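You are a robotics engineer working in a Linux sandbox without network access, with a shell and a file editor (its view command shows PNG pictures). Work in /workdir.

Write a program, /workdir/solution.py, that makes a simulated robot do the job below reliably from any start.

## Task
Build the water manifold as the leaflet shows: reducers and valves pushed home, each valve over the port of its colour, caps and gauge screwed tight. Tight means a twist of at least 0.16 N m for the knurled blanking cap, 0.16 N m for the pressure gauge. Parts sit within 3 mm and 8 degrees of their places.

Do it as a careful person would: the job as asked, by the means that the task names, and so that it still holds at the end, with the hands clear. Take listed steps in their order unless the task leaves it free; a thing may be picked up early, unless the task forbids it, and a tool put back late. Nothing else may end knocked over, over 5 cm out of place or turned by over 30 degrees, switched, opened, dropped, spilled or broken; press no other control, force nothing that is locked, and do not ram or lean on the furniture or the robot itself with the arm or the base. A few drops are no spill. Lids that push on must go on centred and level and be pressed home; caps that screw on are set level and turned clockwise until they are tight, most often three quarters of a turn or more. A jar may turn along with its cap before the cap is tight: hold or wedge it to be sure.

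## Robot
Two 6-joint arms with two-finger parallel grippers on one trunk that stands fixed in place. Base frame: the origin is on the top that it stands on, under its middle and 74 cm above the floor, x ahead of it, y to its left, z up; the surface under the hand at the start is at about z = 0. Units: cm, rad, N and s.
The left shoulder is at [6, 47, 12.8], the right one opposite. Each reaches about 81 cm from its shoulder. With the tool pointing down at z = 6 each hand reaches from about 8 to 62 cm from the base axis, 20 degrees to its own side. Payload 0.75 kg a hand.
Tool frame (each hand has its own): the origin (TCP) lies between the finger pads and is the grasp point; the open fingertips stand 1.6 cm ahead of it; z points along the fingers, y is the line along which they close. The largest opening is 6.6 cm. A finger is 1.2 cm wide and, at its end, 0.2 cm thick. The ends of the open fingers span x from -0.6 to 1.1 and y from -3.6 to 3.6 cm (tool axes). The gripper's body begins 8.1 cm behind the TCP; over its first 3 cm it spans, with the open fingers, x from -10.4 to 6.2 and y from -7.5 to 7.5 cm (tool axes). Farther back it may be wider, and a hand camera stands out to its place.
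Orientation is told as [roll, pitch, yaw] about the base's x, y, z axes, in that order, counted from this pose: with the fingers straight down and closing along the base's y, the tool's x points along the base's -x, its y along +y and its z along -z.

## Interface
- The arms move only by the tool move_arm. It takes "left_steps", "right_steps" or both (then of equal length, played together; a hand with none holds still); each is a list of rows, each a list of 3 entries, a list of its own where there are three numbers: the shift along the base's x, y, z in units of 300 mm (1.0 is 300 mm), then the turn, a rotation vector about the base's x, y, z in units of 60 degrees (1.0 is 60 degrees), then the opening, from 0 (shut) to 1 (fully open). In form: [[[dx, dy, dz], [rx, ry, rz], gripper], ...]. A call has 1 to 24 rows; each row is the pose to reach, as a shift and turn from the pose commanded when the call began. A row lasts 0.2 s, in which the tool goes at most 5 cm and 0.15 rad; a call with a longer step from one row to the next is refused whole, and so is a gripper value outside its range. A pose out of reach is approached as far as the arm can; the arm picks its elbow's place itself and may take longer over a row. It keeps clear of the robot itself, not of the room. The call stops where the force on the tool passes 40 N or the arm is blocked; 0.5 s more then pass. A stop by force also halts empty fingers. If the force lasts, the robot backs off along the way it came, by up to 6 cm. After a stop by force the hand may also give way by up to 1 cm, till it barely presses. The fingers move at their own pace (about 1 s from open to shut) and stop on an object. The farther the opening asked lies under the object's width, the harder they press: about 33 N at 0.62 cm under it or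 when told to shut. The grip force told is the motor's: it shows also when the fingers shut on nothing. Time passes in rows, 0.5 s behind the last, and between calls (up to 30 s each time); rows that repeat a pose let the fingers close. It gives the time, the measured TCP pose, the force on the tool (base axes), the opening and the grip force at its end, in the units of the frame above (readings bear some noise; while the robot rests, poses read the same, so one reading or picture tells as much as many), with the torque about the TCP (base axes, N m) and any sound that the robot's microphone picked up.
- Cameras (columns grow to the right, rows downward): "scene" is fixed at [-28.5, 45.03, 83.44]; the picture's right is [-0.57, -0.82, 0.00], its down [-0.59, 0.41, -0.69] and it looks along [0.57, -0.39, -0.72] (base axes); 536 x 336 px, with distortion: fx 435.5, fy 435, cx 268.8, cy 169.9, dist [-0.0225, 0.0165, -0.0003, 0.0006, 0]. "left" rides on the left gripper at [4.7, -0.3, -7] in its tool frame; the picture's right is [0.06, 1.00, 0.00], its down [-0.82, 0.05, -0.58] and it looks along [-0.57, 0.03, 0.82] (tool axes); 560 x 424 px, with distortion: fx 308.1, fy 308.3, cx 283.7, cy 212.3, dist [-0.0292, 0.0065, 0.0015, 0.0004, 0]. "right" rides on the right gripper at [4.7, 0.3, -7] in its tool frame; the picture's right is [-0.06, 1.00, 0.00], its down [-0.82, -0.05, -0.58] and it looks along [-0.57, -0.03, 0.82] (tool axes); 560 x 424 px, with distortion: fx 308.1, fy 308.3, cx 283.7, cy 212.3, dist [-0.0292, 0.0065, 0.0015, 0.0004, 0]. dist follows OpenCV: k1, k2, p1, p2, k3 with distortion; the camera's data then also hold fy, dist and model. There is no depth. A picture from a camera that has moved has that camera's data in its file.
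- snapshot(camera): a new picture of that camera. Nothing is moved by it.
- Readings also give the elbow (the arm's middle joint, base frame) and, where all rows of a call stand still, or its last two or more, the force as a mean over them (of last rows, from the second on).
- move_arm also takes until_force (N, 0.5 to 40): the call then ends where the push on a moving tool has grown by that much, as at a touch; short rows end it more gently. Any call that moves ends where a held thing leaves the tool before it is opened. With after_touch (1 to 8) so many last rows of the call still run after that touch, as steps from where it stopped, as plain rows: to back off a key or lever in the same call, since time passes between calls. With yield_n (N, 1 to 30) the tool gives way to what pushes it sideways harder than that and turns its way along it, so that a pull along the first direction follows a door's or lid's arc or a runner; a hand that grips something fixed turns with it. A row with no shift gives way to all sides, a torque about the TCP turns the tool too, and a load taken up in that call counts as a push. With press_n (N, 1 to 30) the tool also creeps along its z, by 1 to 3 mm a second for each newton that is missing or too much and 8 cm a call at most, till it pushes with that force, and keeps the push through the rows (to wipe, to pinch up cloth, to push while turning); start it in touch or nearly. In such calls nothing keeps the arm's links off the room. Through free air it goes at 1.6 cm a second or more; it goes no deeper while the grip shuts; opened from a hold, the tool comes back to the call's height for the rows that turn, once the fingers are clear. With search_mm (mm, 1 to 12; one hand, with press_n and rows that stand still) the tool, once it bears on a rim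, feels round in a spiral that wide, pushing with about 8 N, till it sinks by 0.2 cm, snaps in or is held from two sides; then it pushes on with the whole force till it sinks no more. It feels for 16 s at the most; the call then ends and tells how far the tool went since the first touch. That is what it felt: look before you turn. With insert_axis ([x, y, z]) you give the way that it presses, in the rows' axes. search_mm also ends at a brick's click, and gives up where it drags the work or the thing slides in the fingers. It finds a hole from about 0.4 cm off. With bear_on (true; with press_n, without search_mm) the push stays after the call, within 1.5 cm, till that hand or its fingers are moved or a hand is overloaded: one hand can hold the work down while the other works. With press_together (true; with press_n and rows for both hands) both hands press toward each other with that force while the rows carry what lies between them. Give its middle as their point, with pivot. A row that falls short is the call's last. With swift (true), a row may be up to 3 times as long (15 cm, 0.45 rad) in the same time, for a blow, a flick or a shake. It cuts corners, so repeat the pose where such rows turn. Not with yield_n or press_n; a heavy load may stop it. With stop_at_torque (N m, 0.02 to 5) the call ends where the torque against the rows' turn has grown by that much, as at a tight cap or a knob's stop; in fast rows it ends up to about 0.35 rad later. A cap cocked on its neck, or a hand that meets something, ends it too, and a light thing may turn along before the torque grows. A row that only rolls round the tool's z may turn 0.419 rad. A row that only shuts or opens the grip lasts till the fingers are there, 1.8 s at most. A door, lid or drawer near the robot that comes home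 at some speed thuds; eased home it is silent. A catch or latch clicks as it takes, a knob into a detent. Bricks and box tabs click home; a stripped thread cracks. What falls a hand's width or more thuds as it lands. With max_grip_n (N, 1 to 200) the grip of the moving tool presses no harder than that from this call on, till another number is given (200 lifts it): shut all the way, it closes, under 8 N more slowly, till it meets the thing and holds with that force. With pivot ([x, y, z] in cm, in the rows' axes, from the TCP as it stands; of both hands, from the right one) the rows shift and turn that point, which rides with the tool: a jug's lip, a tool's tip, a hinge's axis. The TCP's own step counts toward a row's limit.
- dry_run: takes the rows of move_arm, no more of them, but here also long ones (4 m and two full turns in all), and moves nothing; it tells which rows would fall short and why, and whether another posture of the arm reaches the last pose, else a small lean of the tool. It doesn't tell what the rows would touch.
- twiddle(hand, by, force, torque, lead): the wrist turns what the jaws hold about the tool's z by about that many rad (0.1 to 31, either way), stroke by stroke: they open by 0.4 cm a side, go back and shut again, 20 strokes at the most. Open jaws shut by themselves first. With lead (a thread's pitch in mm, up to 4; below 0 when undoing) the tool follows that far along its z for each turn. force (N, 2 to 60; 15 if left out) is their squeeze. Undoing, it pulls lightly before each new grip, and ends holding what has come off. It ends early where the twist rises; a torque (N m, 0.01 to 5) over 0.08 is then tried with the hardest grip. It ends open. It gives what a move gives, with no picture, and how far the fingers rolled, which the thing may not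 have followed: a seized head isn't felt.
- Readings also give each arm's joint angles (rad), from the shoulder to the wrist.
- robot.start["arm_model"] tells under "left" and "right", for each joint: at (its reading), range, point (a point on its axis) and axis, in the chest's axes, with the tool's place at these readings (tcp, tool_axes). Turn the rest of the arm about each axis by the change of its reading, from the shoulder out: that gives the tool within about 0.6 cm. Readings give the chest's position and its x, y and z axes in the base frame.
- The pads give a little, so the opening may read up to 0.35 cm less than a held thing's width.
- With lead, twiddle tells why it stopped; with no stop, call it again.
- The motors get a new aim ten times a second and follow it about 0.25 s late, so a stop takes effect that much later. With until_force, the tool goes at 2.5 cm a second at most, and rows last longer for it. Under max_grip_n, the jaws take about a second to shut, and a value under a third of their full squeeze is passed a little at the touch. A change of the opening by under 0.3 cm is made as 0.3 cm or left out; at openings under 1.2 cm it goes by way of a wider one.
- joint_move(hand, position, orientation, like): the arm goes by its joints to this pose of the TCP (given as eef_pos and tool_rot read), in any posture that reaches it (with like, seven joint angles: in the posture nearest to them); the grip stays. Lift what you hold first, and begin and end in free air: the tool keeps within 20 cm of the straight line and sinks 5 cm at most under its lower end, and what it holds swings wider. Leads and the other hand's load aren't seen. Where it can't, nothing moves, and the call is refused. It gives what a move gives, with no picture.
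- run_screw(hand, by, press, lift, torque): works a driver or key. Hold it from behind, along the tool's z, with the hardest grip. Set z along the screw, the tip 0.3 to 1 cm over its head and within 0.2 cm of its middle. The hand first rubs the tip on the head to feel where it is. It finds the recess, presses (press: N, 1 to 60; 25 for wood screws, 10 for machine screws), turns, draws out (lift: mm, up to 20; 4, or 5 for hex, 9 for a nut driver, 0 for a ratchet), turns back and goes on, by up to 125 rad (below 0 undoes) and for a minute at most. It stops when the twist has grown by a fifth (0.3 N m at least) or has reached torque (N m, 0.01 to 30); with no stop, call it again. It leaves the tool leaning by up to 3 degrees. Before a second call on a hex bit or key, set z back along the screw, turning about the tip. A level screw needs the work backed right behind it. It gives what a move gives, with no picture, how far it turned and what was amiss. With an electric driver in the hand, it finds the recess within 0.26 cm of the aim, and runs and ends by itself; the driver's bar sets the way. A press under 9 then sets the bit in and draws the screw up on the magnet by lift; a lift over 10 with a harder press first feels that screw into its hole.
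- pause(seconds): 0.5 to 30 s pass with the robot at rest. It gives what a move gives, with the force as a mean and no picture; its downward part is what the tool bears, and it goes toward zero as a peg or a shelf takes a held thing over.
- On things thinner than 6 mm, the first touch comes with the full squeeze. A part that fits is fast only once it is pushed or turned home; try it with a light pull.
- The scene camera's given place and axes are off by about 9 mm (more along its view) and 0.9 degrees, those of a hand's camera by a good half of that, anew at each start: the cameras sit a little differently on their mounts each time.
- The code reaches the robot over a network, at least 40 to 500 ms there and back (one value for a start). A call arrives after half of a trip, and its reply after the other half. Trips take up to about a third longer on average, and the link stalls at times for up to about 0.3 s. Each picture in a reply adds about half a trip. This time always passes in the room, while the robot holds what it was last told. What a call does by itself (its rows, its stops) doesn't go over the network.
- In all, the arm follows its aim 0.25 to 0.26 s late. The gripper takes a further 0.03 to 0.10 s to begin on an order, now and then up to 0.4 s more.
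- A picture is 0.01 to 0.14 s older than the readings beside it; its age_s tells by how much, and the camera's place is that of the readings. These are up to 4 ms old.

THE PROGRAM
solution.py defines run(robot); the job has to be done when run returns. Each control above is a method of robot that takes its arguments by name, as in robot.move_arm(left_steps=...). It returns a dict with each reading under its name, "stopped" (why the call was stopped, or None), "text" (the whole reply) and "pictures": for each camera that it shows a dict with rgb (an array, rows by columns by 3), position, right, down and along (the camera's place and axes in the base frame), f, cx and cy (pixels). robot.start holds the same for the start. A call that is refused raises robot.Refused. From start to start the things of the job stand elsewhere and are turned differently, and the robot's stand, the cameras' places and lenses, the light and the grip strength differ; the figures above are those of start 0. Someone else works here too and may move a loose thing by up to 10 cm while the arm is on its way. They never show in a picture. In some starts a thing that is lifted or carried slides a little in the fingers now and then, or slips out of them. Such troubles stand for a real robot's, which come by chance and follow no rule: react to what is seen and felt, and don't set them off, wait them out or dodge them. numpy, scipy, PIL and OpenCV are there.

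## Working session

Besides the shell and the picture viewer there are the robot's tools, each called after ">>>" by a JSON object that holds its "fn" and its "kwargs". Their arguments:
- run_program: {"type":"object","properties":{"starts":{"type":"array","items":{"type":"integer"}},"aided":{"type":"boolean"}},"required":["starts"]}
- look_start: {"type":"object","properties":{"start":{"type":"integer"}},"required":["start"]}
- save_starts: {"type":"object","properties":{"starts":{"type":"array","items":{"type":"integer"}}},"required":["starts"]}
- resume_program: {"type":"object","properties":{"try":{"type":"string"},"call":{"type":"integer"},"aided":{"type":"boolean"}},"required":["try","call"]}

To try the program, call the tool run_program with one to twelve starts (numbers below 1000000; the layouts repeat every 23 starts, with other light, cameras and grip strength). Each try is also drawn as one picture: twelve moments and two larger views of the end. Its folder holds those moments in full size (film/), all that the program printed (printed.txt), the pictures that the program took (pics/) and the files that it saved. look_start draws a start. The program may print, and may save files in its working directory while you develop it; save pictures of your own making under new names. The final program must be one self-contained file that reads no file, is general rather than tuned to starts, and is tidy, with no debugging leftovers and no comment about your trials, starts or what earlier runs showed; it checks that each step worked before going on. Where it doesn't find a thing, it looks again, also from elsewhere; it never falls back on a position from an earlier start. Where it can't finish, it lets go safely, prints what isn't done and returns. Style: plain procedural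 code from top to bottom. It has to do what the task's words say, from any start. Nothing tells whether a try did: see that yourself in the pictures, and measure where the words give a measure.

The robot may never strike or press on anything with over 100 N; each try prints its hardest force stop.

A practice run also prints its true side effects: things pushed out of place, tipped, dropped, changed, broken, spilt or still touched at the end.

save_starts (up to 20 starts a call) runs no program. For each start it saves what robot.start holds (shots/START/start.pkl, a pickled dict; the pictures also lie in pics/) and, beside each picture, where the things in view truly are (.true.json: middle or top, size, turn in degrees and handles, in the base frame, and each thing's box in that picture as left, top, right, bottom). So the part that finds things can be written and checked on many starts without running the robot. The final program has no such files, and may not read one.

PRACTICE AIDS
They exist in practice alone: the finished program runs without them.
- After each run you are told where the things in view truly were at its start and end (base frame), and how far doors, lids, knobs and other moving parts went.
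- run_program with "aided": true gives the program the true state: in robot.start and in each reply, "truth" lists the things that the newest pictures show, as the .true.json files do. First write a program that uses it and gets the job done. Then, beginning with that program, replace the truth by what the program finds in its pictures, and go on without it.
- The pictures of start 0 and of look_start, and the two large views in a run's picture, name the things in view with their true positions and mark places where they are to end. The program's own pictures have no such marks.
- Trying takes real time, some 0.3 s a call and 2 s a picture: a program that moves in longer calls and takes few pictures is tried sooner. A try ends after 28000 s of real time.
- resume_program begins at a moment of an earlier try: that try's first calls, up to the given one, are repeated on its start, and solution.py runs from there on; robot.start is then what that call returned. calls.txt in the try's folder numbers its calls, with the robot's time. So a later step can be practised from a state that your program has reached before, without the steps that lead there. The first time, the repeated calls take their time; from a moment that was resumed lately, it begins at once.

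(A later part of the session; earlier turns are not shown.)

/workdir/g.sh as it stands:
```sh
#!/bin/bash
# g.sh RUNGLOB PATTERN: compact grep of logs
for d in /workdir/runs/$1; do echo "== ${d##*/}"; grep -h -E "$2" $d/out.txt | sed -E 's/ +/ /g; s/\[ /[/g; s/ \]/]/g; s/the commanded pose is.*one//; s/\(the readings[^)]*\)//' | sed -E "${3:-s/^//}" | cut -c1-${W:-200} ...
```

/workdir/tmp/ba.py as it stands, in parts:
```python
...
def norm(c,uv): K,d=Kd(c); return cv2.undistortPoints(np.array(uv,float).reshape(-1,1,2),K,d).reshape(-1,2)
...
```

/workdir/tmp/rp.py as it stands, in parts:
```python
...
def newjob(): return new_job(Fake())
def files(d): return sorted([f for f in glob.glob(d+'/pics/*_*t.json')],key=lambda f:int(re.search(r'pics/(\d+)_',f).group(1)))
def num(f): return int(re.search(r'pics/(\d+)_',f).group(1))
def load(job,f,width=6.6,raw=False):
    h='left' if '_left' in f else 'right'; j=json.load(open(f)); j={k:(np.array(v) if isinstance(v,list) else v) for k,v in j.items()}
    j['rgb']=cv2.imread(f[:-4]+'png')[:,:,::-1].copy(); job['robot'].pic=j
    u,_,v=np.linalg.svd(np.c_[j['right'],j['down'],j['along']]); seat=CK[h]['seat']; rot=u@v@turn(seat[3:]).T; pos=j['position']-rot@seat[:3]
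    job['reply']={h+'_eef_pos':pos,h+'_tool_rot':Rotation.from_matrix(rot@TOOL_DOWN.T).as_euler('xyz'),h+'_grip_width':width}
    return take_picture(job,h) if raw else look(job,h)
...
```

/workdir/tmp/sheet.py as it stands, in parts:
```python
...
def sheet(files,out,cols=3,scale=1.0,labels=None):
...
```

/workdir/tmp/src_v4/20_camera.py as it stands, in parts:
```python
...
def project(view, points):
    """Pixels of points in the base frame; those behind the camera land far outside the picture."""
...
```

```bash
cd /workdir; wc -l src/*; diff -r tmp/src_v4 src
```

```text
  283 src/10_arm.py
  170 src/20_camera.py
  119 src/30_manifold.py
  181 src/40_parts.py
  176 src/50_find.py
   91 src/60_clear.py
  160 src/70_plan.py
  105 src/75_survey.py
  230 src/80_handle.py
  337 src/85_mount.py
   77 src/90_run.py
 1929 total
diff -r tmp/src_v4/40_parts.py src/40_parts.py
148a149,153
> def tumbled(part):
>     """Whether a cap or the gauge isn't the right way up, as after a fall."""
>     return kind_of(part["name"]) not in LYING and part["pose"][1][2, 2] < 0.9
> 
> 
149a155,156
>     if tumbled(part):
>         return locate(view, part["name"], part["pose"], np.eye(3), [0.5, 0.5, 0.03], [0.01, 0.01, 10])
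153a161,181
> 
> 
> def right_way_round(view, pose):
>     """A cap's pose, turned end for end if the view shows its other face: the open one is dark within its rim."""
>     pos, rot = pose
>     facing = unit(view["eye"] - pos) @ rot[:, 2]
>     rings = [circle(0.8 * np.sign(facing) * UP, radius, 24)[0] @ rot.T + pos for radius in (1.1, 1.48)]
>     inner, rim = sample(view["rgb"][..., 0], project(view, np.array(rings)))
>     wrong = abs(facing) > 0.18 and (np.percentile(inner / rim, 20) < 0.68) == (facing > 0)
>     return pos, rot @ turn_x(np.pi * wrong)
> 
> 
> def locate_cap(view, part):
>     """Locate a loose cap, which may also stand on its rim or lie upside down."""
>     place = part["pose"][0][:2]
>     fits = [locate_resting(view, dict(part, pose=resting_pose("cap", place, 0)))]
>     if fits[0][1] < 0.55:
>         fits += [locate_resting(view, dict(part, pose=(np.r_[place, 1.65], turn_z(heading) @ turn_y(np.pi / 2))))
>                  for heading in np.radians(np.arange(0, 360, 24))]
>     pose, sureness = max(fits, key=lambda fit: fit[1])
>     return right_way_round(view, pose), sureness
diff -r tmp/src_v4/70_plan.py src/70_plan.py
14c14,15
<     if kind not in LYING:
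---
>     along = rot[:, 2]
>     if kind not in LYING and abs(along[2]) > 0.9:
18,20c19,22
<     along = rot[:, 2]
<     across = np.cross(along, UP)
<     if kind == "reducer":
---
>     across = unit(np.cross(along, UP))
>     if kind not in LYING:
>         spots, extra = [], [(0, pos, across, TOP_WIDTH[kind], (0.85, 0.65), 0, False)]
>     elif kind == "reducer":
46c48
<     lying = kind_of(part["name"]) in LYING
---
>     lying, axis = kind_of(part["name"]) in LYING, part["pose"][1][:, 2]
59c61
<         if lying and not to_move and rot[:, 2] @ part["pose"][1][:, 2] < -0.1:
---
>         if lying and not to_move and rot[:, 2] @ axis < -0.1:
60a63,64
>         if tumbled(part) and rot[:, 2] @ axis > -0.2 - 0.96 * axis[2]:
>             continue  # the hand couldn't lean far enough the other way to turn the part over
63c67
<             pose = point + rot @ [-0.3 * lying, aside, depth - 1.6], rot
---
>             pose = point + rot @ [-0.3 * (axis[2] < 0.9), aside, depth - 1.6], rot
diff -r tmp/src_v4/80_handle.py src/80_handle.py
56c56
<         pose, sureness = locate_resting(view, candidate)
---
>         pose, sureness = (locate_cap if part["name"] == "cap" else locate_resting)(view, candidate)
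101c101
<         purpose = "move" if to_move else "pass" if kind_of(part["name"]) in LYING else "mount"
---
>         purpose = "right" if tumbled(part) else "move" if to_move else "pass" if kind_of(part["name"]) in LYING else "mount"
119c119,122
<     """The held part on the bench: as it lay or, where the hand can't get so low, leaning so that it tips over."""
---
>     """The held part on the bench: as it lay or, where the hand can't get so low, leaning so that it tips over.
> 
>     One that had tumbled is turned as far toward upright as the hand can lean.
>     """
124a128,130
>     if held["purpose"] == "right":
>         rot = max((TOOL_DOWN @ turn_y(pitch) @ held["pose"][1] for pitch in (0.8, -0.8)), key=lambda rot: rot[2, 2])
>         return height(rot, np.r_[gripper, spine(held) + [0, 0, 0, 0.1]]) * UP, rot
134a141
>     takers = [] if held["purpose"] == "right" else takers
149c156,159
<                 return withdraw(job, hand, held["opening"], HOVER)
---
>                 withdraw(job, hand, held["opening"], HOVER)
>                 if held["purpose"] == "right":
>                     find_again(job, hand, placed)
>                 return
213c223
<         elif job[holder]["holds"]["purpose"] == "move" or job[holder]["holds"]["offers"] == 2:
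---
>         elif job[holder]["holds"]["purpose"] in ("move", "right") or job[holder]["holds"]["offers"] == 2:
```

```bash
cd /workdir; sed -n 1,181p src/40_parts.py; ls runs/057_start66/pics | head -100 | tr '\n' ' '
```

```text
# ---------------------------------------------------------------- the parts

# Each part's frame has its origin in the middle and z toward its upper end; a valve's lever is on its +x side.
# A shape is a list of cylinders on that axis: (from z, to z, radius).
# "plugged" is what shows of a reducer in its port, and "capped" is a valve with its cap on.
SHAPES = dict(reducer=[(-3.66, 0.11, 1.08), (0.43, 3.7, 0.735)], plugged=[(-1.35, 0.11, 1.08), (0.43, 3.7, 0.735)],
              valve=[(-2.76, 1.6, 1.335), (1.6, 2.82, 1.28)], cap=[(-0.8, 0.55, 1.7), (0.55, 0.8, 1.585)],
              capped=[(-2.76, 1.6, 1.335), (1.6, 2.95, 1.7), (2.95, 3.2, 1.585)], gauge=[(-0.5, 1.6, 2.5)])
BOTTOM = dict(gauge=-1.6, reducer=-3.7, valve=-2.78, cap=-0.8)
TOP_WIDTH = dict(reducer=1.5, valve=2.6, cap=3.2, gauge=5.0)  # what the fingers span on a part's upper end
GRIP_HEIGHT = dict(reducer=2.5, valve=2.7, cap=1.3, gauge=1.3)  # and how far over its middle the TCP then is
TOP_MARK = dict(reducer=0.605, plugged=0.605, valve=0.8, gauge=2.22)  # radius of the bore or dial in the upper face
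LEVER = np.array([[2.05, -0.66, -1.41], [2.64, 0.66, 1.19]])
WITH_LEVER, LYING, ALIKE = ("valve", "capped"), ("reducer", "valve"), ("reducer", "cap")
LEVER_DROOP = np.radians(13)
REST_HEIGHT = dict(reducer=1.1, valve=1.35, cap=0.8, gauge=1.6)
PAINT = dict(blue="blue", green="green", red="red", yellow="gold", reducer="copper", cap="gold", gauge="white")


def kind_of(name):
    return "valve" if name in COLOURS else name


def label(name):
    return name + " valve" if name in COLOURS else name


def inside_part(kind, points, shrink=0.05):
    radius, z = np.hypot(points[..., 0], points[..., 1]), points[..., 2]
    inside = np.any([(radius < r - shrink) & (z > low + shrink) & (z < high - shrink)
                     for low, high, r in SHAPES[kind]], 0)
    if kind in WITH_LEVER:
        inside |= np.all((points > LEVER[0] + shrink) & (points < LEVER[1] - shrink), -1)
    return inside


def part_outline(kind, pos, rot, view):
    """The rims, flanks and lever edges of a part at a pose, and which of them the part itself doesn't hide."""
    eye = (view["eye"] - pos) @ rot
    far = np.hypot(eye[0], eye[1])
    pieces = [circle([0, 0, SHAPES[kind][-1][1]], TOP_MARK[kind], 32)] if kind in TOP_MARK else []
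    for low, high, radius in SHAPES[kind]:
        pieces += [circle([0, 0, z], radius - 0.03, 28) for z in (low, high)]
        for side in (1, -1):
            angle = np.arctan2(eye[1], eye[0]) + side * np.arccos(min(radius / far, 1))
            x, y = radius * np.cos(angle), radius * np.sin(angle)
            pieces.append(segment([x, y, low], [x, y, high], int(5 * (high - low))))
    if kind in WITH_LEVER:
        for x in LEVER[:, 0]:
            corners = [[x, LEVER[j, 1], LEVER[k, 2]] for j, k in ((0, 0), (1, 0), (1, 1), (0, 1))]
            pieces += [segment(corners[k - 1], corners[k], count) for k, count in enumerate((10, 4, 10, 4))]
    points, tangents = joined(pieces)
    sight = unit(eye - points)
    rays = points[:, None] + np.array([0.15, 0.3, 0.6, 1.0, 1.5, 2.2, 3.0, 4.0])[:, None] * sight[:, None]
    visible = ~inside_part(kind, rays).any(1) & (abs(np.sum(tangents * sight, 1)) < 0.96)
    if kind in ("reducer", "plugged") and eye[2] > 6:  # seen end on, the thin rim would be taken for the bore's edge
        visible &= (points[:, 2] < 3.69) | (np.hypot(points[:, 0], points[:, 1]) < 0.65)
    return points @ rot.T + pos, tangents @ rot.T, visible


def colour_scorer(view, name, kind):
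    """A function that tells, for a pose, by how many pixels of how many a part's colours prevail in its silhouette."""
    free = (view["fingers"] == 0) & ~view["masks"]["dark"]
    body, top = (free * (2.0 * view["masks"][paint] - 1) for paint in (PAINT[name], "gold" if kind == "capped" else "white"))
    shape = [(1.6, 1.6, 2.22)] if kind == "gauge" else SHAPES[kind]
    solids = [(np.r_[circle([0, 0, low], radius, 14)[0], circle([0, 0, high], radius, 14)[0]],
               2 if k and kind in WITH_LEVER else 1) for k, (low, high, radius) in enumerate(shape)]
    if kind in WITH_LEVER:
        solids.append((np.array(list(itertools.product(*LEVER.T))), 1))
    if kind in TOP_MARK and kind != "gauge":
        solids.append((circle([0, 0, shape[-1][1]], TOP_MARK[kind], 14)[0], 0))

    def score(pos, rot):
        labels, eye = np.zeros(free.shape, np.uint8), (view["eye"] - pos) @ rot
        for corners, paint in sorted(solids, key=lambda solid: -np.linalg.norm(solid[0].mean(0) - eye)):
            hull = cv2.convexHull(np.rint(4 * project(view, corners @ rot.T + pos)).astype(np.int32))
            cv2.fillConvexPoly(labels, hull, paint, shift=2)
        column, line, width, height = cv2.boundingRect(labels)
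        window = np.s_[line:line + height, column:column + width]
        labels = labels[window]
        return body[window][labels == 1].sum() + top[window][labels == 2].sum(), np.count_nonzero(labels[free[window]]) + 1

    return score


def edge_scorer(view, kind, pose, blur):
    """A function that tells, for many small shifts and turns of a part at once, how well its outline lies on edges."""
    points, tangents, visible = part_outline(kind, *pose, view)
    points, tangents = points[visible], tangents[visible]
    nx, ny = (unit(project(view, points + 0.01 * tangents) - project(view, points))[:, ::-1] * [1, -1]).T
    smooth = cv2.GaussianBlur(np.sqrt(view["rgb"]), (0, 0), blur)
    gx, gy = (cv2.Sobel(smooth, -1, dx, 1 - dx) * blur / 8 for dx in (1, 0))
    slopes = np.dstack([np.sum(a * b, 2) for a, b in ((gx, gx), (gx, gy), (gy, gy))])
    slopes[view["fingers"] > 0] = 0.03, 0, 0.03

    def score(shifts, turns):
        moved = (points - pose[0]) @ Rotation.from_rotvec(-turns).as_matrix() + (pose[0] + shifts)[:, None]
        across = np.sum(sample(slopes, project(view, moved)) * np.c_[nx * nx, 2 * nx * ny, ny * ny], 2)
        return np.mean(across / (across + 0.08), 1)

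    return score


def best_guess(rate, spread, count):
    """The values with the highest rating, sought by drawing ever closer round the best so far."""
    draws, centre, scatter = np.random.default_rng(0), np.zeros(len(spread)), 1.2 * spread
    for _ in range(6):
        tries = np.r_[[centre], centre + scatter * draws.standard_normal((count, len(spread)))]
        best = tries[np.argsort(0.003 * np.sum((tries / spread) ** 2, 1) - rate(tries))[:8]]
        centre, scatter = best[0], 0.6 * best.std(0) + 0.3 * scatter
    return centre


def locate(view, name, pose, axes, shift, tilt, kind=None):
    """A part's pose in a view, from a guess that is off by about so many cm and degrees on the given axes.

    Also returns how sure it is, from 0 to 1: the share of the outline that meets an edge, if the colours agree.
    """
    def moved(values):
        return pose[0] + axes @ values[:3], turn(axes @ values[3:]) @ pose[1]

    def outline(values, view):
        return part_outline(kind, *moved(values), view)

    kind, spread = kind or kind_of(name), np.r_[shift, np.radians(tilt)]
    colours, edges = colour_scorer(view, name, kind), edge_scorer(view, kind, pose, 2.0)
    area, fits = colours(*pose)[1], [(-9.0, pose, 0.0)]
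    for guess in (best_guess(lambda tries: [colours(*moved(values))[0] / area for values in tries], spread, 70),
                  best_guess(lambda tries: edges(tries[:, :3] @ axes.T, tries[:, 3:] @ axes.T), spread, 1200), np.zeros(6)):
        values, share, met = fit_outline([view], outline, np.zeros(6), spread, (5, 3, 2, 2), guess)
        agreement = np.divide(*colours(*moved(values)))
        if met > 15 and agreement > -0.2:
            fits.append((share + 0.3 * agreement - 0.003 * np.sum((values / spread) ** 2), moved(values), share))
    return max(fits, key=lambda fit: fit[0])[1:]


def resting_pose(kind, place, heading, side=1):
    """A part on the bench: caps and the gauge stand, the others lie with their upper end along the heading."""
    pos = np.r_[place[:2], REST_HEIGHT[kind]]
    if kind in ("cap", "gauge"):
        return pos, np.eye(3)
    droop = LEVER_DROOP if kind == "valve" else 0.0
    lever = np.array([0, side * np.cos(droop), -np.sin(droop)])
    return pos, turn_z(heading) @ np.c_[lever, np.cross([1, 0, 0], lever), [1, 0, 0]]


def tumbled(part):
    """Whether a cap or the gauge isn't the right way up, as after a fall."""
    return kind_of(part["name"]) not in LYING and part["pose"][1][2, 2] < 0.9


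def locate_resting(view, part):
    if tumbled(part):
        return locate(view, part["name"], part["pose"], np.eye(3), [0.5, 0.5, 0.03], [0.01, 0.01, 10])
    kind = kind_of(part["name"])
    along = unit(part["pose"][1][:, 2 if kind in LYING else 0] * [1, 1, 0])
    tilt = dict(reducer=[0.01, 0.1, 5], valve=[1, 0.1, 5]).get(kind, [0.01] * 3)
    return locate(view, part["name"], part["pose"], np.c_[along, np.cross(UP, along), UP], [0.3, 0.3, 0.03], tilt)


def right_way_round(view, pose):
    """A cap's pose, turned end for end if the view shows its other face: the open one is dark within its rim."""
    pos, rot = pose
    facing = unit(view["eye"] - pos) @ rot[:, 2]
    rings = [circle(0.8 * np.sign(facing) * UP, radius, 24)[0] @ rot.T + pos for radius in (1.1, 1.48)]
    inner, rim = sample(view["rgb"][..., 0], project(view, np.array(rings)))
    wrong = abs(facing) > 0.18 and (np.percentile(inner / rim, 20) < 0.68) == (facing > 0)
    return pos, rot @ turn_x(np.pi * wrong)


def locate_cap(view, part):
    """Locate a loose cap, which may also stand on its rim or lie upside down."""
    place = part["pose"][0][:2]
    fits = [locate_resting(view, dict(part, pose=resting_pose("cap", place, 0)))]
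    if fits[0][1] < 0.55:
        fits += [locate_resting(view, dict(part, pose=(np.r_[place, 1.65], turn_z(heading) @ turn_y(np.pi / 2))))
                 for heading in np.radians(np.arange(0, 360, 24))]
    pose, sureness = max(fits, key=lambda fit: fit[1])
    return right_way_round(view, pose), sureness
000_left.json 000_left.png 000_right.json 000_right.png 000_scene.json 000_scene.png 006_left.json 006_left.png 008_left.json 008_left.png 011_left.json 011_left.png 013_left.json 013_left.png 016_left.json 016_left.png 018_left.json 018_left.png 021_left.json 021_left.png 027_right.json 027_right.png 030_right.json 030_right.png 032_right.json 032_right.png 035_right.json 035_right.png 037_right.json 037_right.png 040_right.json 040_right.png 042_right.json 042_right.png 051_left.json 051_left.png 054_left.json 054_left.png 056_left.json 056_left.png 060_left.json 060_left.png 063_left.json 063_left.png 065_left.json 065_left.png 072_right.json 072_right.png 074_right.json 074_right.png 077_right.json 077_right.png 079_right.json 079_right.png 083_right.json 083_right.png 086_right.json 086_right.png 091_right.json 091_right.png 094_right.json 094_right.png 098_right.json 098_right.png 105_right.json 105_right.png 110_left.json 110_left.png 112_left.json 112_left.png 114_left.json 114_left.png 116_left.json 116_left.png 119_left.json 119_left.png 121_left.json 121_left.png 123_left.json 123_left.png 129_right.json 129_right.png 131_right.json 131_right.png 133_right.json 133_right.png 136_right.json 136_right.png 138_right.json 138_right.png 140_right.json 140_right.png 142_right.json 142_right.png 148_left.json 148_left.png 152_left.json 152_left.png 164_left.json 164_left.png 
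```

```bash
cd /workdir; cat src/80_handle.py; ./g.sh '057*' '.' | sed -n '/^ *243 /,/^ *343 /p' | cut -c1-220 | head -90
```

```text
# ---------------------------------------------------------------- picking, moving and handing over

SURE = 0.4


def grip(job, hand, width):
    """Shut the fingers; tells whether they met a thing of about this width."""
    return abs(set_opening(job, hand, 0) - (width - 0.12)) < 0.4


def gripping(job, hand):
    """Whether the fingers are shut, and on something."""
    return job[hand]["opening"] == 0 and job["reply"][hand + "_grip_width"] > 0.8


def look_at_held(job, hand):
    """Measure how the held part sits in the fingers now; returns the view, with that part masked."""
    held = job[hand]["holds"]
    if not gripping(job, hand):
        raise RuntimeError(f"the {label(held['name'])} slipped out of the {hand} hand")
    view = look(job, hand)
    for scale in (1, 2.5):
        pose, sureness = locate(view, held["name"], chain(view["tool"], held["pose"]), view["tool"][1],
                                scale * np.array([0.3, 0.08, 0.3]), scale * np.array([1.5, 6, 2]))
        if sureness > SURE:
            held["pose"] = chain(reverse(view["tool"]), pose)
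            mask_balls(view, spine(dict(held, pose=pose)))
            return view
    raise RuntimeError(f"the {label(held['name'])} isn't seen in the {hand} hand")


def withdraw(job, hand, opening, distance):
    """Let go, and draw the hand back along its fingers."""
    relax(job, hand)
    set_opening(job, hand, opening)
    job[hand]["holds"] = None
    slide(job, hand, -distance * tool_pose(job, hand)[1][:, 2], 1.5)


def choose_grasp(job, parts, hands, to_move):
    """The best of all grasps of these parts with these hands, as (hand, part, to_move, grasp), or None."""
    options = [(hand, part, to_move, best_grasp(job, hand, part, to_move, surroundings(job, part)))
               for part in parts for hand in hands]
    return min([option for option in options if option[3]], key=lambda option: option[3]["cost"], default=None)


def find_again(job, hand, part):
    """Look for a loose part where it was seen last; returns it as it lies now, or None."""
    view = look(job, hand)
    update_parts(job, view, part["pose"][0])
    near = [other for other in job["parts"]
            if other["name"] == part["name"] and np.linalg.norm(other["pose"][0] - part["pose"][0]) < 3]
    for candidate in near:
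        pose, sureness = (locate_cap if part["name"] == "cap" else locate_resting)(view, candidate)
        if sureness > SURE:
            candidate["pose"] = pose
            return candidate
        job["parts"] = [other for other in job["parts"] if other is not candidate]
    job["refuted"].append((part["name"], part["pose"][0]))
    return None


def drag(job, hand, part, grasp):
    """Pinch a part that lies too close to the arm's foot or to the manifold, and pull it a little away from there."""
    pos, rot = part["pose"]
    outward = (pos - shoulder(hand)) * [1, 1, 0]
    away = 3 * unit(outward if np.linalg.norm(outward) < 20 else (pos - on_manifold(job["manifold"], [0, 0, 0])) * [1, 0, 0])
    set_opening(job, hand, 0)
    slide(job, hand, away, 0.4)
    withdraw(job, hand, grasp["opening"], HOVER)
    find_again(job, hand, dict(part, pose=(pos + away, rot)))


def take(job, hand, part, to_move, grasp):
    """Take a loose part off the bench, unless it has been moved or can only be dragged into the open."""
    for _ in range(3):
        hover = backed(grasp["pose"], HOVER)
        set_opening(job, hand, grasp["opening"])
        travel(job, hand, hover)
        part = find_again(job, hand, part)
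        grasp = part and best_grasp(job, hand, part, to_move, surroundings(job, part))
        if not grasp:
            return
        if np.linalg.norm(turn_vector(hover[1].T @ grasp["pose"][1])) < 0.2:
            break
    set_opening(job, hand, grasp["opening"])
    settle(job, hand, *backed(grasp["pose"], HOVER), 1.0)
    settle(job, hand, *backed(grasp["pose"], 2.6), 0.3)
    seen, sureness = locate_resting(look(job, hand), part)
    moved = seen[0] - part["pose"][0]
    there = sureness > SURE and np.linalg.norm(moved) < 0.7
    there = there and settle(job, hand, grasp["pose"][0] + moved, grasp["pose"][1]) < 0.4
    if there and grasp["drag"]:
        drag(job, hand, part, grasp)
    elif not (there and grip(job, hand, grasp["width"])):
        withdraw(job, hand, grasp["opening"], HOVER)
    else:
        job["parts"] = [other for other in job["parts"] if other is not part]
        purpose = "right" if tumbled(part) else "move" if to_move else "pass" if kind_of(part["name"]) in LYING else "mount"
        job[hand]["holds"] = dict(name=part["name"], pose=grasp["in_hand"], lay=part["pose"], opening=grasp["opening"],
                                  purpose=purpose, offers=0)
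        slide(job, hand, 3 * UP)
        slide(job, hand, -5 * grasp["pose"][1][:, 2], 1.5)
        look_at_held(job, hand)


def pick(job, hand, part, to_move, grasp):
    """Try a grasp, and remember it if it has come to nothing."""
    park(job, OTHER[hand])
    try:
        take(job, hand, part, to_move, grasp)
    finally:
        job[hand]["missed"] = [] if job[hand]["holds"] else job[hand]["missed"] + [grasp["pose"]]


def laying_pose(held):
    """The held part on the bench: as it lay or, where the hand can't get so low, leaning so that it tips over.

    One that had tumbled is turned as far toward upright as the hand can lean.
    """
    def height(rot, balls):
        pos, axes = chain((np.zeros(3), rot), reverse(held["pose"]))
        return np.max(balls[:, 3] - balls[:, :3] @ axes[2] - pos[2])

    gripper, rest = hand_balls(held["opening"]), held["lay"][0][2]
    if held["purpose"] == "right":
        rot = max((TOOL_DOWN @ turn_y(pitch) @ held["pose"][1] for pitch in (0.8, -0.8)), key=lambda rot: rot[2, 2])
        return height(rot, np.r_[gripper, spine(held) + [0, 0, 0, 0.1]]) * UP, rot
    if height(held["lay"][1], gripper) < rest + 0.3:
        return held["lay"]
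    rots = [TOOL_DOWN @ turn_y(pitch) @ held["pose"][1] for pitch in (0.7, -0.7, 0)]
    poses = [(max(height(rot, np.r_[gripper, spine(held)]), rest) * UP, rot) for rot in rots]
    return min(poses, key=lambda pose: pose[0][2])


def put_down(job, hand, takers):
    """Lay the held part on a free spot from which one of the takers can pick it for use."""
    held = job[hand]["holds"]
    takers = [] if held["purpose"] == "right" else takers
    for _ in range(3):
        world = surroundings(job, more=[seated_part(job, name, station) for name, station in STEPS])
        pose = free_place(job, hand, dict(held, pose=laying_pose(held)), held["pose"], held["opening"], takers, world)
        if pose is None:
            break
        travel(job, hand, backed(chain(pose, reverse(held["pose"])), HOVER))
        update_parts(job, look_at_held(job, hand), pose[0])
        placed = dict(name=held["name"], pose=pose)
        if gap_between(spine(placed), surroundings(job)[1]) > 1.2:
            tool = chain(pose, reverse(held["pose"]))
            settle(job, hand, *backed(tool, 2), 0.5)
            down = settle(job, hand, *tool, 0.2, 2) < 0.45
            if down:
                job["parts"].append(placed)
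                withdraw(job, hand, held["opening"], HOVER)
                if held["purpose"] == "right":
                    find_again(job, hand, placed)
                return
            job["scenery"].append(box(pose[0], [2, 2, 1]))  # something unseen is in the way
            relax(job, hand)
            slide(job, hand, HOVER * UP)
    raise RuntimeError(f"no free spot for the {label(held['name'])}")


def clear_the_way(job):
    """Move the parts that the hands could no longer get at once the manifold is built up."""
    stacks = [seated_part(job, name, station) for name, station in STEPS]

    def hemmed_in(part):
        grasps = [best_grasp(job, hand, part, False, surroundings(job, part, stacks)) for hand in SIDE]
        return part["name"] != "gauge" and not any(grasp and grasp["cost"] < 16 for grasp in grasps)

    for _ in range(10):
        for hand in SIDE:
            if job[hand]["holds"]:
                name = job[hand]["holds"]["name"]
                put_down(job, hand, pickers(job, name, name) if name in COLOURS else list(SIDE))
        choice = choose_grasp(job, [part for part in job["parts"] if hemmed_in(part)], SIDE, True)
        if choice is None:
            return
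        pick(job, *choice)


def hand_over(job, giver):
    """Pass a reducer or valve to the other hand, which takes it end on by its upper end."""
    taker, held = OTHER[giver], job[giver]["holds"]
    name = held["name"]
    width = TOP_WIDTH[kind_of(name)]
    pose, side = plan_hand_over(job, giver)
    travel(job, giver, pose)
    look_at_held(job, giver)
    part = chain(tool_pose(job, giver), held["pose"])
    set_opening(job, taker, width + 2.1)
    travel(job, taker, backed(taker_pose(name, part, side), 7))
    for back, spread in ((3.4, 0.4), (0, 0.2)):
        part, sureness = locate(look(job, taker), name, part, part[1], [spread] * 3, [2, 2, 3])
        if sureness < SURE:
            raise RuntimeError(f"the {taker} hand doesn't see the {label(name)} that is held out to it")
        settle(job, taker, *backed(taker_pose(name, part, side), back), 0.15 + 0.04 * back)
    if not grip(job, taker, width):
        withdraw(job, taker, width + 2.1, 7)
        raise RuntimeError(f"the {taker} hand missed the {label(name)}")
    job[taker]["holds"] = dict(held, pose=chain(reverse(taker_pose(name, part, side)), part), opening=width + 2.1,
                               purpose="mount", offers=0)
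    withdraw(job, giver, job["reply"][giver + "_grip_width"] + 1.8, 7)
    park(job, giver)


def fetch(job, name, station):
    """Get a part upright into a hand that reaches the station; returns that hand."""
    hands = pickers(job, name, station)
    for _ in range(10):
        holder = next((hand for hand in SIDE if job[hand]["holds"]), None)
        parts = [part for part in job["parts"] if part["name"] == name]
        if holder is None and not parts:
            search(job, name)
        elif holder is None:
            choice = choose_grasp(job, parts, hands, False) or choose_grasp(job, parts, SIDE, True)
            if choice is None:
                raise RuntimeError(f"the {label(name)} can't be gripped where it lies")
            pick(job, *choice)
        elif job[holder]["holds"]["purpose"] in ("move", "right") or job[holder]["holds"]["offers"] == 2:
            put_down(job, holder, hands)
        elif job[holder]["holds"]["purpose"] == "pass":
            job[holder]["holds"]["offers"] += 1
            hand_over(job, holder)
        else:
            return holder
    raise RuntimeError(f"the {label(name)} couldn't be picked up")
 243 460.6 locate cap sure 0.57 at [13.42 18.13 0.75] moved [0.22 -0.27 -0.05] [0. 0. 0.] tilt 0.0 yaw -0.0 | err [-0.38 -0.27 -0.05] tilt 180 yaw -57.0
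 243 460.6 FACE 0243 facing 0.89 ratio 0.70 axis [0. -0. 1.] truth ([13.8, 18.4, 0.8], 180, -57.0)
 243 460.6 STATE ([13.8, 18.4, 0.8], 180)
 243 460.6 HONEST
 243 460.6 > look_round 
 279 528.0 stock [27.73 -0.93 0.01] 14 gre(19,-9)0.95 red(49,-33)0.85 red(23,37)0.85 yel(19,-28)0.85 red(35,8)0.82 red(11,31)0.81 gau(38,-17)0.81 red(49,33)0.80 blu(44,-9)0.78 cap(36,-30)0.78 cap(28,2
 279 528.0 left [-1.46 -0.23 0.52 2.73 1.48 -0.59] [0.71 0.33 -0.37] [0.03 -0.52 -0.41]
 279 528.0 right [-0.6 0.18 -0.31 1.83 1.19 -0.77] [-0.7 0.24 -0.05] [0.38 0.6 -0.13]
 279 528.0 > fetch cap green
 279 528.0 choose_grasp (cap[13.4 18.4 0.8]) (left) False -> (left,cap[13.4 18.4 0.8],False,{}) [0] 
 279 528.0 > pick left cap[13.4 18.4 0.8] False {}
 282 533.6 locate cap sure 0.53 at [13.36 18.21 0.76] moved [-0.04 0.01 -0.04] [0. 0. 0.] tilt 0.0 yaw 0.0 | err [-0.44 -0.19 -0.04] tilt 180 yaw -57.0
 282 533.6 locate cap sure 0.52 at [13.32 18.2 1.65] moved [-0.08 0. 0.] [0. -0. 0.1] tilt 90.0 yaw 0.4 | err [-0.48 -0.2 0.85] tilt 180 yaw -57.0
 282 533.6 locate cap sure 0.50 at [13.39 18.21 1.66] moved [-0.01 0.01 0.01] [-0. 0. -3.] tilt 90.0 yaw -157.9 | err [-0.41 -0.19 0.86] tilt 180 yaw -57.0
 282 533.6 locate cap sure 0.47 at [13.28 18.69 1.64] moved [-0.12 0.49 -0.01] [0. -0. 1.2] tilt 90.0 yaw 49.4 | err [-0.52 0.29 0.84] tilt 180 yaw -57.0
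 282 533.6 locate cap sure 0.46 at [13.01 18.46 1.65] moved [-0.39 0.26 0.] [0. -0. 33.3] tilt 90.0 yaw 105.2 | err [-0.79 0.06 0.85] tilt 180 yaw -57.0
 282 533.6 locate cap sure 0.42 at [13.09 18.94 1.65] moved [-0.31 0.74 -0.] [-0. -0. -4.3] tilt 90.0 yaw -88.3 | err [-0.71 0.54 0.85] tilt 180 yaw -57.0
 282 533.6 locate cap sure 0.49 at [13.08 18.39 1.65] moved [-0.32 0.19 -0.] [0. 0. -0.6] tilt 90.0 yaw 119.3 | err [-0.72 -0.01 0.85] tilt 180 yaw -57.0
 282 533.6 locate cap sure 0.54 at [13.32 18.61 1.65] moved [-0.08 0.41 -0.] [-0. -0. 2.2] tilt 90.0 yaw -33.9 | err [-0.48 0.21 0.85] tilt 180 yaw -57.0
 282 533.6 locate cap sure 0.37 at [13.44 18.18 1.65] moved [0.04 -0.02 -0.] [0. 0. -6.2] tilt 90.0 yaw 162.0 | err [-0.36 -0.22 0.85] tilt 180 yaw -57.0
 282 533.6 locate cap sure 0.39 at [13.21 18.65 1.66] moved [-0.19 0.45 0.01] [0. 0. -25.] tilt 90.0 yaw 166.0 | err [-0.59 0.25 0.86] tilt 180 yaw -57.0
 282 533.6 locate cap sure 0.49 at [12.92 18.42 1.64] moved [-0.48 0.22 -0.01] [0. -0. -4.6] tilt 90.0 yaw 29.0 | err [-0.88 0.02 0.84] tilt 180 yaw -57.0
 282 533.6 locate cap sure 0.50 at [13.14 18.55 1.64] moved [-0.26 0.35 -0.01] [-0. -0. 9.8] tilt 90.0 yaw -57.4 | err [-0.66 0.15 0.84] tilt 180 yaw -57.0
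 282 533.6 locate cap sure 0.45 at [13.15 18.7 1.65] moved [-0.25 0.5 0.] [0. -0. -3.2] tilt 90.0 yaw 85.7 | err [-0.65 0.3 0.85] tilt 180 yaw -57.0
 282 533.6 locate cap sure 0.38 at [13.3 18.58 1.63] moved [-0.1 0.38 -0.02] [-0. -0. 7.6] tilt 90.0 yaw -63.3 | err [-0.5 0.18 0.83] tilt 180 yaw -57.0
 282 533.6 locate cap sure 0.53 at [13.15 18.15 1.65] moved [-0.25 -0.05 -0.] [0. 0. -1.9] tilt 90.0 yaw 128.7 | err [-0.65 -0.25 0.85] tilt 180 yaw -57.0
 282 533.6 locate cap sure 0.43 at [12.9 18.49 1.64] moved [-0.5 0.29 -0.01] [0. 0. 4.7] tilt 90.0 yaw 161.1 | err [-0.9 0.09 0.84] tilt 180 yaw -57.0
 282 533.6 FACE 0282 facing 0.29 ratio 0.94 axis [-0.83 0.56 -0.] truth ([13.8, 18.4, 0.8], 180, -57.0)
 282 533.6 choose_grasp (cap[13.3 18.6 1.6]) (left) False -> None [0] 
 282 533.6 choose_grasp (cap[13.3 18.6 1.6]) {} True -> (left,cap[13.3 18.6 1.6],True,{}) [0] 
 282 533.6 > pick left cap[13.3 18.6 1.6] True {}
 285 542.2 locate cap sure 0.55 at [13.44 18.29 0.77] moved [-0.08 0.08 -0.03] [0. 0. 0.] tilt 0.0 yaw 0.0 | err [-0.36 -0.11 -0.03] tilt 180 yaw -57.0
 285 542.2 locate cap sure 0.57 at [13.06 18.84 1.64] moved [-0.47 0.63 -0.01] [0. 0. -0.9] tilt 90.0 yaw 179.1 | err [-0.74 0.44 0.84] tilt 180 yaw -57.0
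 285 542.2 locate cap sure 0.62 at [12.65 18.82 1.64] moved [-0.88 0.6 -0.01] [-0. 0. 5.2] tilt 90.0 yaw -150.9 | err [-1.15 0.42 0.84] tilt 180 yaw -57.0
 285 542.2 locate cap sure 0.55 at [12.94 18.59 1.63] moved [-0.59 0.38 -0.02] [-0. 0. -10.6] tilt 90.0 yaw -141.8 | err [-0.86 0.19 0.83] tilt 180 yaw -57.0
 285 542.2 locate cap sure 0.38 at [13.14 18.97 1.64] moved [-0.38 0.75 -0.01] [0. -0. -9.1] tilt 90.0 yaw 63.1 | err [-0.66 0.57 0.84] tilt 180 yaw -57.0
 285 542.2 locate cap sure 0.58 at [12.71 18.32 1.65] moved [-0.81 0.11 -0.] [0. 0. 16.6] tilt 90.0 yaw 112.4 | err [-1.09 -0.08 0.85] tilt 180 yaw -57.0
 285 542.2 locate cap sure 0.44 at [12.98 18.43 1.63] moved [-0.54 0.22 -0.02] [0. 0. 8.1] tilt 90.0 yaw 127.3 | err [-0.82 0.03 0.83] tilt 180 yaw -57.0
 285 542.2 locate cap sure 0.43 at [12.84 18.48 1.64] moved [-0.68 0.27 -0.01] [0. 0. 6.8] tilt 90.0 yaw 150.5 | err [-0.96 0.08 0.84] tilt 180 yaw -57.0
 285 542.2 locate cap sure 0.51 at [13.06 18.83 1.62] moved [-0.46 0.62 -0.03] [-0. -0. 6.5] tilt 90.0 yaw -7.4 | err [-0.74 0.43 0.82] tilt 180 yaw -57.0
 285 542.2 locate cap sure 0.48 at [12.97 18.79 1.62] moved [-0.55 0.57 -0.03] [0. -0. -10.4] tilt 90.0 yaw -0.1 | err [-0.83 0.39 0.82] tilt 180 yaw -57.0
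 285 542.2 locate cap sure 0.53 at [12.7 18.29 1.64] moved [-0.82 0.08 -0.01] [-0. 0. 12.1] tilt 90.0 yaw -132.4 | err [-1.1 -0.11 0.84] tilt 180 yaw -57.0
 285 542.2 locate cap sure 0.59 at [12.93 18.49 1.64] moved [-0.6 0.28 -0.01] [0. -0. 1.3] tilt 90.0 yaw 61.5 | err [-0.87 0.09 0.84] tilt 180 yaw -57.0
 285 542.2 locate cap sure 0.40 at [12.93 18.55 1.62] moved [-0.59 0.33 -0.03] [-0. -0. 18.1] tilt 90.0 yaw -77.3 | err [-0.87 0.15 0.82] tilt 180 yaw -57.0
 285 542.2 locate cap sure 0.46 at [12.89 18.52 1.65] moved [-0.63 0.3 -0.] [0. 0. -0.5] tilt 90.0 yaw 107.7 | err [-0.91 0.12 0.85] tilt 180 yaw -57.0
 285 542.2 locate cap sure 0.47 at [12.78 18.45 1.63] moved [-0.74 0.24 -0.02] [-0. -0. -2.] tilt 90.0 yaw -44.9 | err [-1.02 0.05 0.83] tilt 180 yaw -57.0
 285 542.2 locate cap sure 0.62 at [13.08 18.82 1.62] moved [-0.45 0.61 -0.03] [-0. -0. 11.5] tilt 90.0 yaw -12.8 | err [-0.72 0.42 0.82] tilt 180 yaw -57.0
 285 542.2 FACE 0285 facing -0.21 ratio 0.70 axis [-0.87 -0.49 0.] truth ([13.8, 18.4, 0.8], 180, -57.0)
 288 552.7 locate cap sure 0.55 at [13.47 18.35 0.75] moved [-0.18 -0.06 -0.05] [0. 0. 0.] tilt 0.0 yaw -0.0 | err [-0.33 -0.05 -0.05] tilt 180 yaw -57.0
 288 552.7 locate cap sure 0.49 at [12.91 17.9 1.64] moved [-0.73 -0.51 -0.01] [-0. -0. -21.6] tilt 90.0 yaw -22.3 | err [-0.89 -0.5 0.84] tilt 180 yaw -57.0
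 288 552.7 locate cap sure 0.45 at [12.65 18.12 1.64] moved [-1. -0.29 -0.01] [-0. 0. -1.1] tilt 90.0 yaw -157.4 | err [-1.15 -0.28 0.84] tilt 180 yaw -57.0
 288 552.7 locate cap sure 0.50 at [12.63 18.23 1.63] moved [-1.01 -0.18 -0.02] [-0. 0. 16.4] tilt 90.0 yaw -108.1 | err [-1.17 -0.17 0.83] tilt 180 yaw -57.0
 288 552.7 locate cap sure 0.53 at [12.53 18.01 1.62] moved [-1.11 -0.4 -0.03] [0. -0. 15.7] tilt 90.0 yaw 88.3 | err [-1.27 -0.39 0.82] tilt 180 yaw -57.0
 288 552.7 locate cap sure 0.47 at [12.89 17.99 1.63] moved [-0.76 -0.43 -0.02] [-0. -0. -8.3] tilt 90.0 yaw -87.6 | err [-0.91 -0.41 0.83] tilt 180 yaw -57.0
 288 552.7 locate cap sure 0.46 at [12.33 18.18 1.65] moved [-1.32 -0.23 0.] [0. 0. 8.3] tilt 90.0 yaw 127.3 | err [-1.47 -0.22 0.85] tilt 180 yaw -57.0
 288 552.7 locate cap sure 0.58 at [12.33 18.19 1.65] moved [-1.31 -0.23 0.] [0. 0. -15.7] tilt 90.0 yaw 128.3 | err [-1.47 -0.21 0.85] tilt 180 yaw -57.0
 288 552.7 locate cap sure 0.44 at [13.14 18. 1.62] moved [-0.5 -0.42 -0.03] [-0. -0. 5.6] tilt 90.0 yaw -2.0 | err [-0.66 -0.4 0.82] tilt 180 yaw -57.0
 288 552.7 locate cap sure 0.45 at [12.92 18.31 1.66] moved [-0.72 -0.11 0.01] [-0. 0. 12.2] tilt 90.0 yaw -156.5 | err [-0.88 -0.09 0.86] tilt 180 yaw -57.0
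 288 552.7 locate cap sure 0.40 at [13.03 18.34 1.63] moved [-0.62 -0.07 -0.02] [-0. 0. 1.3] tilt 90.0 yaw -142.8 | err [-0.77 -0.06 0.83] tilt 180 yaw -57.0
 288 552.7 locate cap sure 0.42 at [13.01 18.34 1.63] moved [-0.64 -0.07 -0.02] [-0. 0. -22.2] tilt 90.0 yaw -143.4 | err [-0.79 -0.06 0.83] tilt 180 yaw -57.0
 288 552.7 locate cap sure 0.49 at [12.6 17.63 1.65] moved [-1.05 -0.79 -0.] [-0. -0. 17.9] tilt 90.0 yaw -78.3 | err [-1.2 -0.77 0.85] tilt 180 yaw -57.0
 288 552.7 locate cap sure 0.51 at [13. 18.01 1.63] moved [-0.65 -0.4 -0.02] [-0. -0. 12.8] tilt 90.0 yaw -60.9 | err [-0.8 -0.39 0.83] tilt 180 yaw -57.0
 288 552.7 locate cap sure 0.56 at [12.52 17.95 1.64] moved [-1.13 -0.46 -0.01] [0. 0. 2.4] tilt 90.0 yaw 134.4 | err [-1.28 -0.45 0.84] tilt 180 yaw -57.0
 288 552.7 locate cap sure 0.41 at [12.93 18.08 1.62] moved [-0.72 -0.34 -0.03] [-0. -0. 8.1] tilt 90.0 yaw -3.5 | err [-0.87 -0.32 0.82] tilt 180 yaw -57.0
 288 552.7 FACE 0288 facing 0.11 ratio 0.62 axis [-0.62 0.78 0.] truth ([13.8, 18.4, 0.8], 180, -57.0)
 291 563.6 locate cap sure 0.58 at [13.42 18.24 0.76] moved [-0.11 0.05 -0.04] [0. 0. 0.] tilt 0.0 yaw -0.0 | err [-0.38 -0.16 -0.04] tilt 180 yaw -57.0
 291 563.6 FACE 0291 facing 0.86 ratio 0.60 axis [-0. 0. -1.] truth ([13.8, 18.4, 0.8], 180, -57.0)
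 293 569.2 settle left [6.78 18.24 8.92] 1.000 -> 0.250 [1] tcp [6.7 18.4 8.79] z [0.66 0.] q5 2.28 F [4 7 -1] tw -0.02 w 4.79 
 294 571.5 settle left [11.07 18.24 4.16] 0.300 -> 0.154 [1] tcp [11.1 18.32 3.93] z [0.67 0.01] q5 2.37 F [-1 -1 5] tw 0.01 w 4.79 
 295 571.5 locate cap sure 0.75 at [13.54 18.25 0.73] moved [0.12 0.01 -0.03] [-0. 0. 0.1] tilt 180.0 yaw 0.1 | err [-0.26 -0.15 -0.07] tilt 180 yaw -57.0
 297 574.7 settle left [12.93 18.25 2.2] -> 0.080 [2] tcp [12.98 18.3 2.17] z [0.67 -0.01] q5 2.41 F [-1 -1 5] tw 0.07 w 4.79 
 298 575.9 grip left 3.200 -> True [1] tcp [13.04 18.26 2.12] z [0.67 -0.01] q5 2.41 F [2 5 5] tw -0.05 w 3.12 
 299 577.6 settle left [13.04 18.26 5.12] 0.800 3 -> 0.082 [1] tcp [12.98 18.22 5.08] z [0.67 -0.01] q5 2.31 F [0 0 -8] tw -0.03 w 3.12 
 300 579.7 settle left [9.64 18.22 8.79] 1.500 3 -> 0.152 [1] tcp [9.78 18.22 8.82] z [0.67 -0.] q5 2.25 F [1 -1 -7] tw -0.02 w 3.12 
 301 579.7 locate cap sure 0.52 at [10.28 18.15 7.34] moved [0.12 0.01 0.02] [-0.3 0.4 0.6] tilt 179.4 yaw -0.5 | err [-0.22 -0.25 -0.16] tilt 180 yaw -57.0
 301 579.7 > put_down left (left)
 301 579.7 free_place left cap[0. 0. 1.8] ([0.65 0.01 1.52],) 4.800 () ((([0. 0. -10.],[200. 200. 10.1],,0.000),([0. 0. 0.],[0. 0. 90.],,2.600),([0. 0. 2.],[0. 0. 3.],,4.600),([6. 47. -2.5],[7. 7. 0.]
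 304 588.7 locate cap sure 0.63 at [8.26 21.16 8.04] moved [-0.07 -0. -0.02] [0.1 2.5 -0.1] tilt 89.8 yaw -90.4 | err [-0.34 -0.34 -0.16] tilt 93 yaw 61.0
 305 592.0 settle left [11.56 19.42 3.96] 0.500 -> 0.263 [1] tcp [11.38 19.58 3.76] z [0.59 -0.34] q5 -0.86 F [-2 -1 4] tw 0.09 w 3.12 
 306 593.5 settle left [12.75 18.73 2.51] 0.200 2 -> 0.156 [1] tcp [12.7 18.86 2.6] z [0.59 -0.35] q5 -0.80 F [-2 1 4] tw 0.05 w 3.12 
 306 593.5 > withdraw left 4.800 9.000
 309 598.4 settle left [7.43 21.98 9.16] 1.500 3 -> 0.362 [1] tcp [7.65 21.71 9.11] z [0.59 -0.35] q5 -1.01 F [2 -1 -7] tw -0.05 w 4.83 
 310 598.4 locate cap sure 0.45 at [13.93 18.1 0.8] moved [-0.07 -0.1 -0.] [0. 0. 0.] tilt 0.0 yaw -0.0 | err [-0.17 -0.4 -0.8] tilt 90 yaw 59.0
 310 598.4 locate cap sure 0.61 at [13.74 18.31 1.62] moved [-0.26 0.11 -0.03] [-0. -0. -26.3] tilt 90.0 yaw -25.2 | err [-0.36 -0.19 0.02] tilt 90 yaw 59.0
 310 598.4 locate cap sure 0.56 at [13.75 18.31 1.63] moved [-0.25 0.11 -0.02] [-0. -0. -49.6] tilt 90.0 yaw -24.8 | err [-0.35 -0.19 0.03] tilt 90 yaw 59.0
 310 598.4 locate cap sure 0.52 at [13.41 18.37 1.63] moved [-0.59 0.17 -0.02] [0. -0. -15.4] tilt 90.0 yaw 33.1 | err [-0.69 -0.13 0.03] tilt 90 yaw 59.0
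 310 598.4 locate cap sure 0.64 at [13.64 18.4 1.6] moved [-0.36 0.2 -0.05] [-0. -0. 75.7] tilt 90.0 yaw -33.4 | err [-0.46 -0.1 0.] tilt 90 yaw 59.0
 310 598.4 locate cap sure 0.69 at [13.6 18.4 1.61] moved [-0.4 0.2 -0.04] [-0. -0. 53.4] tilt 90.0 yaw -30.4 | err [-0.5 -0.1 0.01] tilt 90 yaw 59.0
 310 598.4 locate cap sure 0.69 at [13.6 18.4 1.61] moved [-0.4 0.2 -0.04] [-0. -0. 29.6] tilt 90.0 yaw -30.6 | err [-0.5 -0.1 0.01] tilt 90 yaw 59.0
 310 598.4 locate cap sure 0.69 at [13.6 18.4 1.61] moved [-0.4 0.2 -0.04] [-0. -0. 5.7] tilt 90.0 yaw -30.5 | err [-0.5 -0.1 0.01] tilt 90 yaw 59.0
```

```bash
cd /workdir; ls runs/057_start66/pics | grep png | awk -F_ '$1>=220' | tr '\n' ' '; cat tmp/sheet.py; cat tmp/rp.py | head -60; ls tmp | tr '\n' ' '
```

```text
221_right.png 223_right.png 225_right.png 227_right.png 229_right.png 235_left.png 238_left.png 241_left.png 248_left.png 251_left.png 258_left.png 261_left.png 266_left.png 272_left.png 274_left.png 282_left.png 287_left.png 289_left.png 291_left.png 293_left.png 296_left.png 298_left.png 300_left.png 305_right.png 307_right.png 309_right.png 312_right.png 314_right.png 316_right.png 318_right.png 323_left.png 327_left.png 330_left.png 333_left.png 338_left.png 344_left.png 347_left.png 353_left.png 357_left.png 361_left.png 366_left.png 368_left.png 376_left.png 379_left.png 382_left.png 387_left.png 388_left.png 390_left.png 400_left.png 402_left.png 404_left.png 406_left.png 408_left.png 410_left.png 412_left.png 417_right.png 419_right.png 422_right.png 424_right.png 426_right.png 428_right.png 430_right.png import sys,cv2,numpy as np
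def sheet(files,out,cols=3,scale=1.0,labels=None):
    ims=[]
    for i,f in enumerate(files):
        im=cv2.imread(f) if isinstance(f,str) else f
        if scale!=1: im=cv2.resize(im,None,fx=scale,fy=scale,interpolation=cv2.INTER_CUBIC if scale>1 else cv2.INTER_AREA)
        im=im.copy()
        l=labels[i] if labels else (f if isinstance(f,str) else str(i))
        cv2.putText(im,str(l)[-40:],(4,14),0,0.45,(0,0,0),3);cv2.putText(im,str(l)[-40:],(4,14),0,0.45,(255,255,255),1)
        ims.append(im)
    h=max(i.shape[0] for i in ims);w=max(i.shape[1] for i in ims)
    rows=(len(ims)+cols-1)//cols
    S=np.zeros((rows*h,cols*w,3),np.uint8)
    for i,im in enumerate(ims):
        S[i//cols*h:i//cols*h+im.shape[0],i%cols*w:i%cols*w+im.shape[1]]=im
    cv2.imwrite(out,S)
if __name__=='__main__':
    sheet(sys.argv[4:],sys.argv[1],int(sys.argv[2]),float(sys.argv[3]))
# offline replay of an unaided run's pictures
import sys,json,glob,re,pickle,numpy as np,cv2
src=''.join(open(f).read() for f in sorted(glob.glob('/workdir/src/*.py'))); exec(src,globals())
np.set_printoptions(suppress=True,precision=2,linewidth=200)
CK=pickle.load(open(sorted(glob.glob('/workdir/runs/048_start58/ck/*.pkl'))[0],'rb'))
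class Fake:
    start={}
    def snapshot(s,camera): return dict(pictures={camera:s.pic})
def newjob(): return new_job(Fake())
def files(d): return sorted([f for f in glob.glob(d+'/pics/*_*t.json')],key=lambda f:int(re.search(r'pics/(\d+)_',f).group(1)))
def num(f): return int(re.search(r'pics/(\d+)_',f).group(1))
def load(job,f,width=6.6,raw=False):
    h='left' if '_left' in f else 'right'; j=json.load(open(f)); j={k:(np.array(v) if isinstance(v,list) else v) for k,v in j.items()}
    j['rgb']=cv2.imread(f[:-4]+'png')[:,:,::-1].copy(); job['robot'].pic=j
    u,_,v=np.linalg.svd(np.c_[j['right'],j['down'],j['along']]); seat=CK[h]['seat']; rot=u@v@turn(seat[3:]).T; pos=j['position']-rot@seat[:3]
    job['reply']={h+'_eef_pos':pos,h+'_tool_rot':Rotation.from_matrix(rot@TOOL_DOWN.T).as_euler('xyz'),h+'_grip_width':width}
    return take_picture(job,h) if raw else look(job,h)
def surveyed(d,n=26):
    job=newjob(); fs=[f for f in files(d) if num(f)>0][:n]; vs=[load(job,f,raw=True) for f in fs]
    print('cal',calibrate(job,vs)); take_stock(job,vs[:14]); return job
def stock(job): return ' '.join('%s(%.1f,%.1f)%.2f'%(p['name'][:3],*p['pose'][0][:2],p.get('score',0)) for p in job['parts'])
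40_old.txt 50_v2.txt 85_old.txt 85_v1.txt a.png a1.png b.png ba.py ba2.py ba3.py before_wrap.py c1.py c10.py c11.py c12.py c13.py c14.py c15.py c2.py c3.py c4.py c5.py c6.py c7.py c8.py c9.py cal.pkl cap.png cl.py d.py dev.py e.py e1.py e2.py e3.py e4.py e5.py e6.py e7.py e8.py en.py fail1.pkl fail15.pkl fail16.pkl fail19.pkl fail20.pkl fail7.pkl fail9.pkl final_v1.py final_v2.py final_v3.py final_v4.py flip.py fr.py fr2.py fr3.py g.py gauge.png ho.py j114.pkl j_049_start112.pkl j_049_start113.pkl j_049_start114.pkl j_049_start115.pkl j_049_start116.pkl j_049_start117.pkl j_049_start118.pkl j_049_start119.pkl j_049_start120.pkl j_049_start121.pkl j_049_start122.pkl j_049_start130.pkl k1.py kin.py l1.txt l2.txt lay.py lay2.py lib0.py lt.py lv.py meas.py meas2.py mkworlds.py o0.txt o1.txt o2.txt off.py p1.py p2.py p3.py p4.py p5.py p6.py p7.py p8.py peek.py pk.py plot.py ps.py ps2.py r1.py r2.py reducer.png refit.py rp.py rp1.py rp2.py rp3.py s.png s1.py s2.py s3.py s4.py s5.py s6.py sh1.py sh2.py sh3.py sh4.py sheet.py src_v4 t.py t1.py t2.py t3.py tab.py tl.py v1.txt v2.txt valve.png views.py vw.py worlds.pkl worlds23.pkl x.py x2.py zoom.py zt.py 
```

```bash
cd /workdir; cat > tmp/u1.py <<'E'
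exec(open('tmp/rp.py').read())
sys.path.insert(0,'tmp'); from sheet import sheet
d='runs/057_start66'; job=newjob(); ims=[];labs=[]
for f in files(d):
    if not 250<=num(f)<=392 or '_left' not in f: continue
    v=load(job,f); p=project(v,np.array([[13.6,18.3,1.0]]))[0]; dist=np.linalg.norm(v['eye']-[13.6,18.3,1])
    if not(30<p[0]<530 and 30<p[1]<394): continue
    r=int(308*3.2/dist); im=cv2.imread(f[:-4]+'png'); im=cv2.copyMakeBorder(im,200,200,200,200,0)
    c=im[int(p[1])+200-r:int(p[1])+200+r,int(p[0])+200-r:int(p[0])+200+r]; ims.append(cv2.resize(c,(220,220),interpolation=cv2.INTER_CUBIC)); labs.append('%d %.0f'%(num(f),dist))
sheet(ims,'tmp/a.png',6,1,labs)
E
python3 tmp/u1.py; sed -n 1,5p runs/057_start66/calls.txt; ls runs/057_start66
```

```text
1 1.4 s move_arm
2 5.0 s move_arm
3 5.8 s move_arm
4 7.5 s move_arm
5 7.6 s snapshot
calls.txt
ck
film
film.png
out.txt
pics
printed.txt
solution.py
viewsTraceback (most recent call last):
  File "/workdir/tmp/u1.py", line 6, in <module>
    v=load(job,f); p=project(v,np.array([[13.6,18.3,1.0]]))[0]; dist=np.linalg.norm(v['eye']-[13.6,18.3,1])
  File "<string>", line 17, in load
  File "<string>", line 367, in look
KeyError: 'seat'
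```

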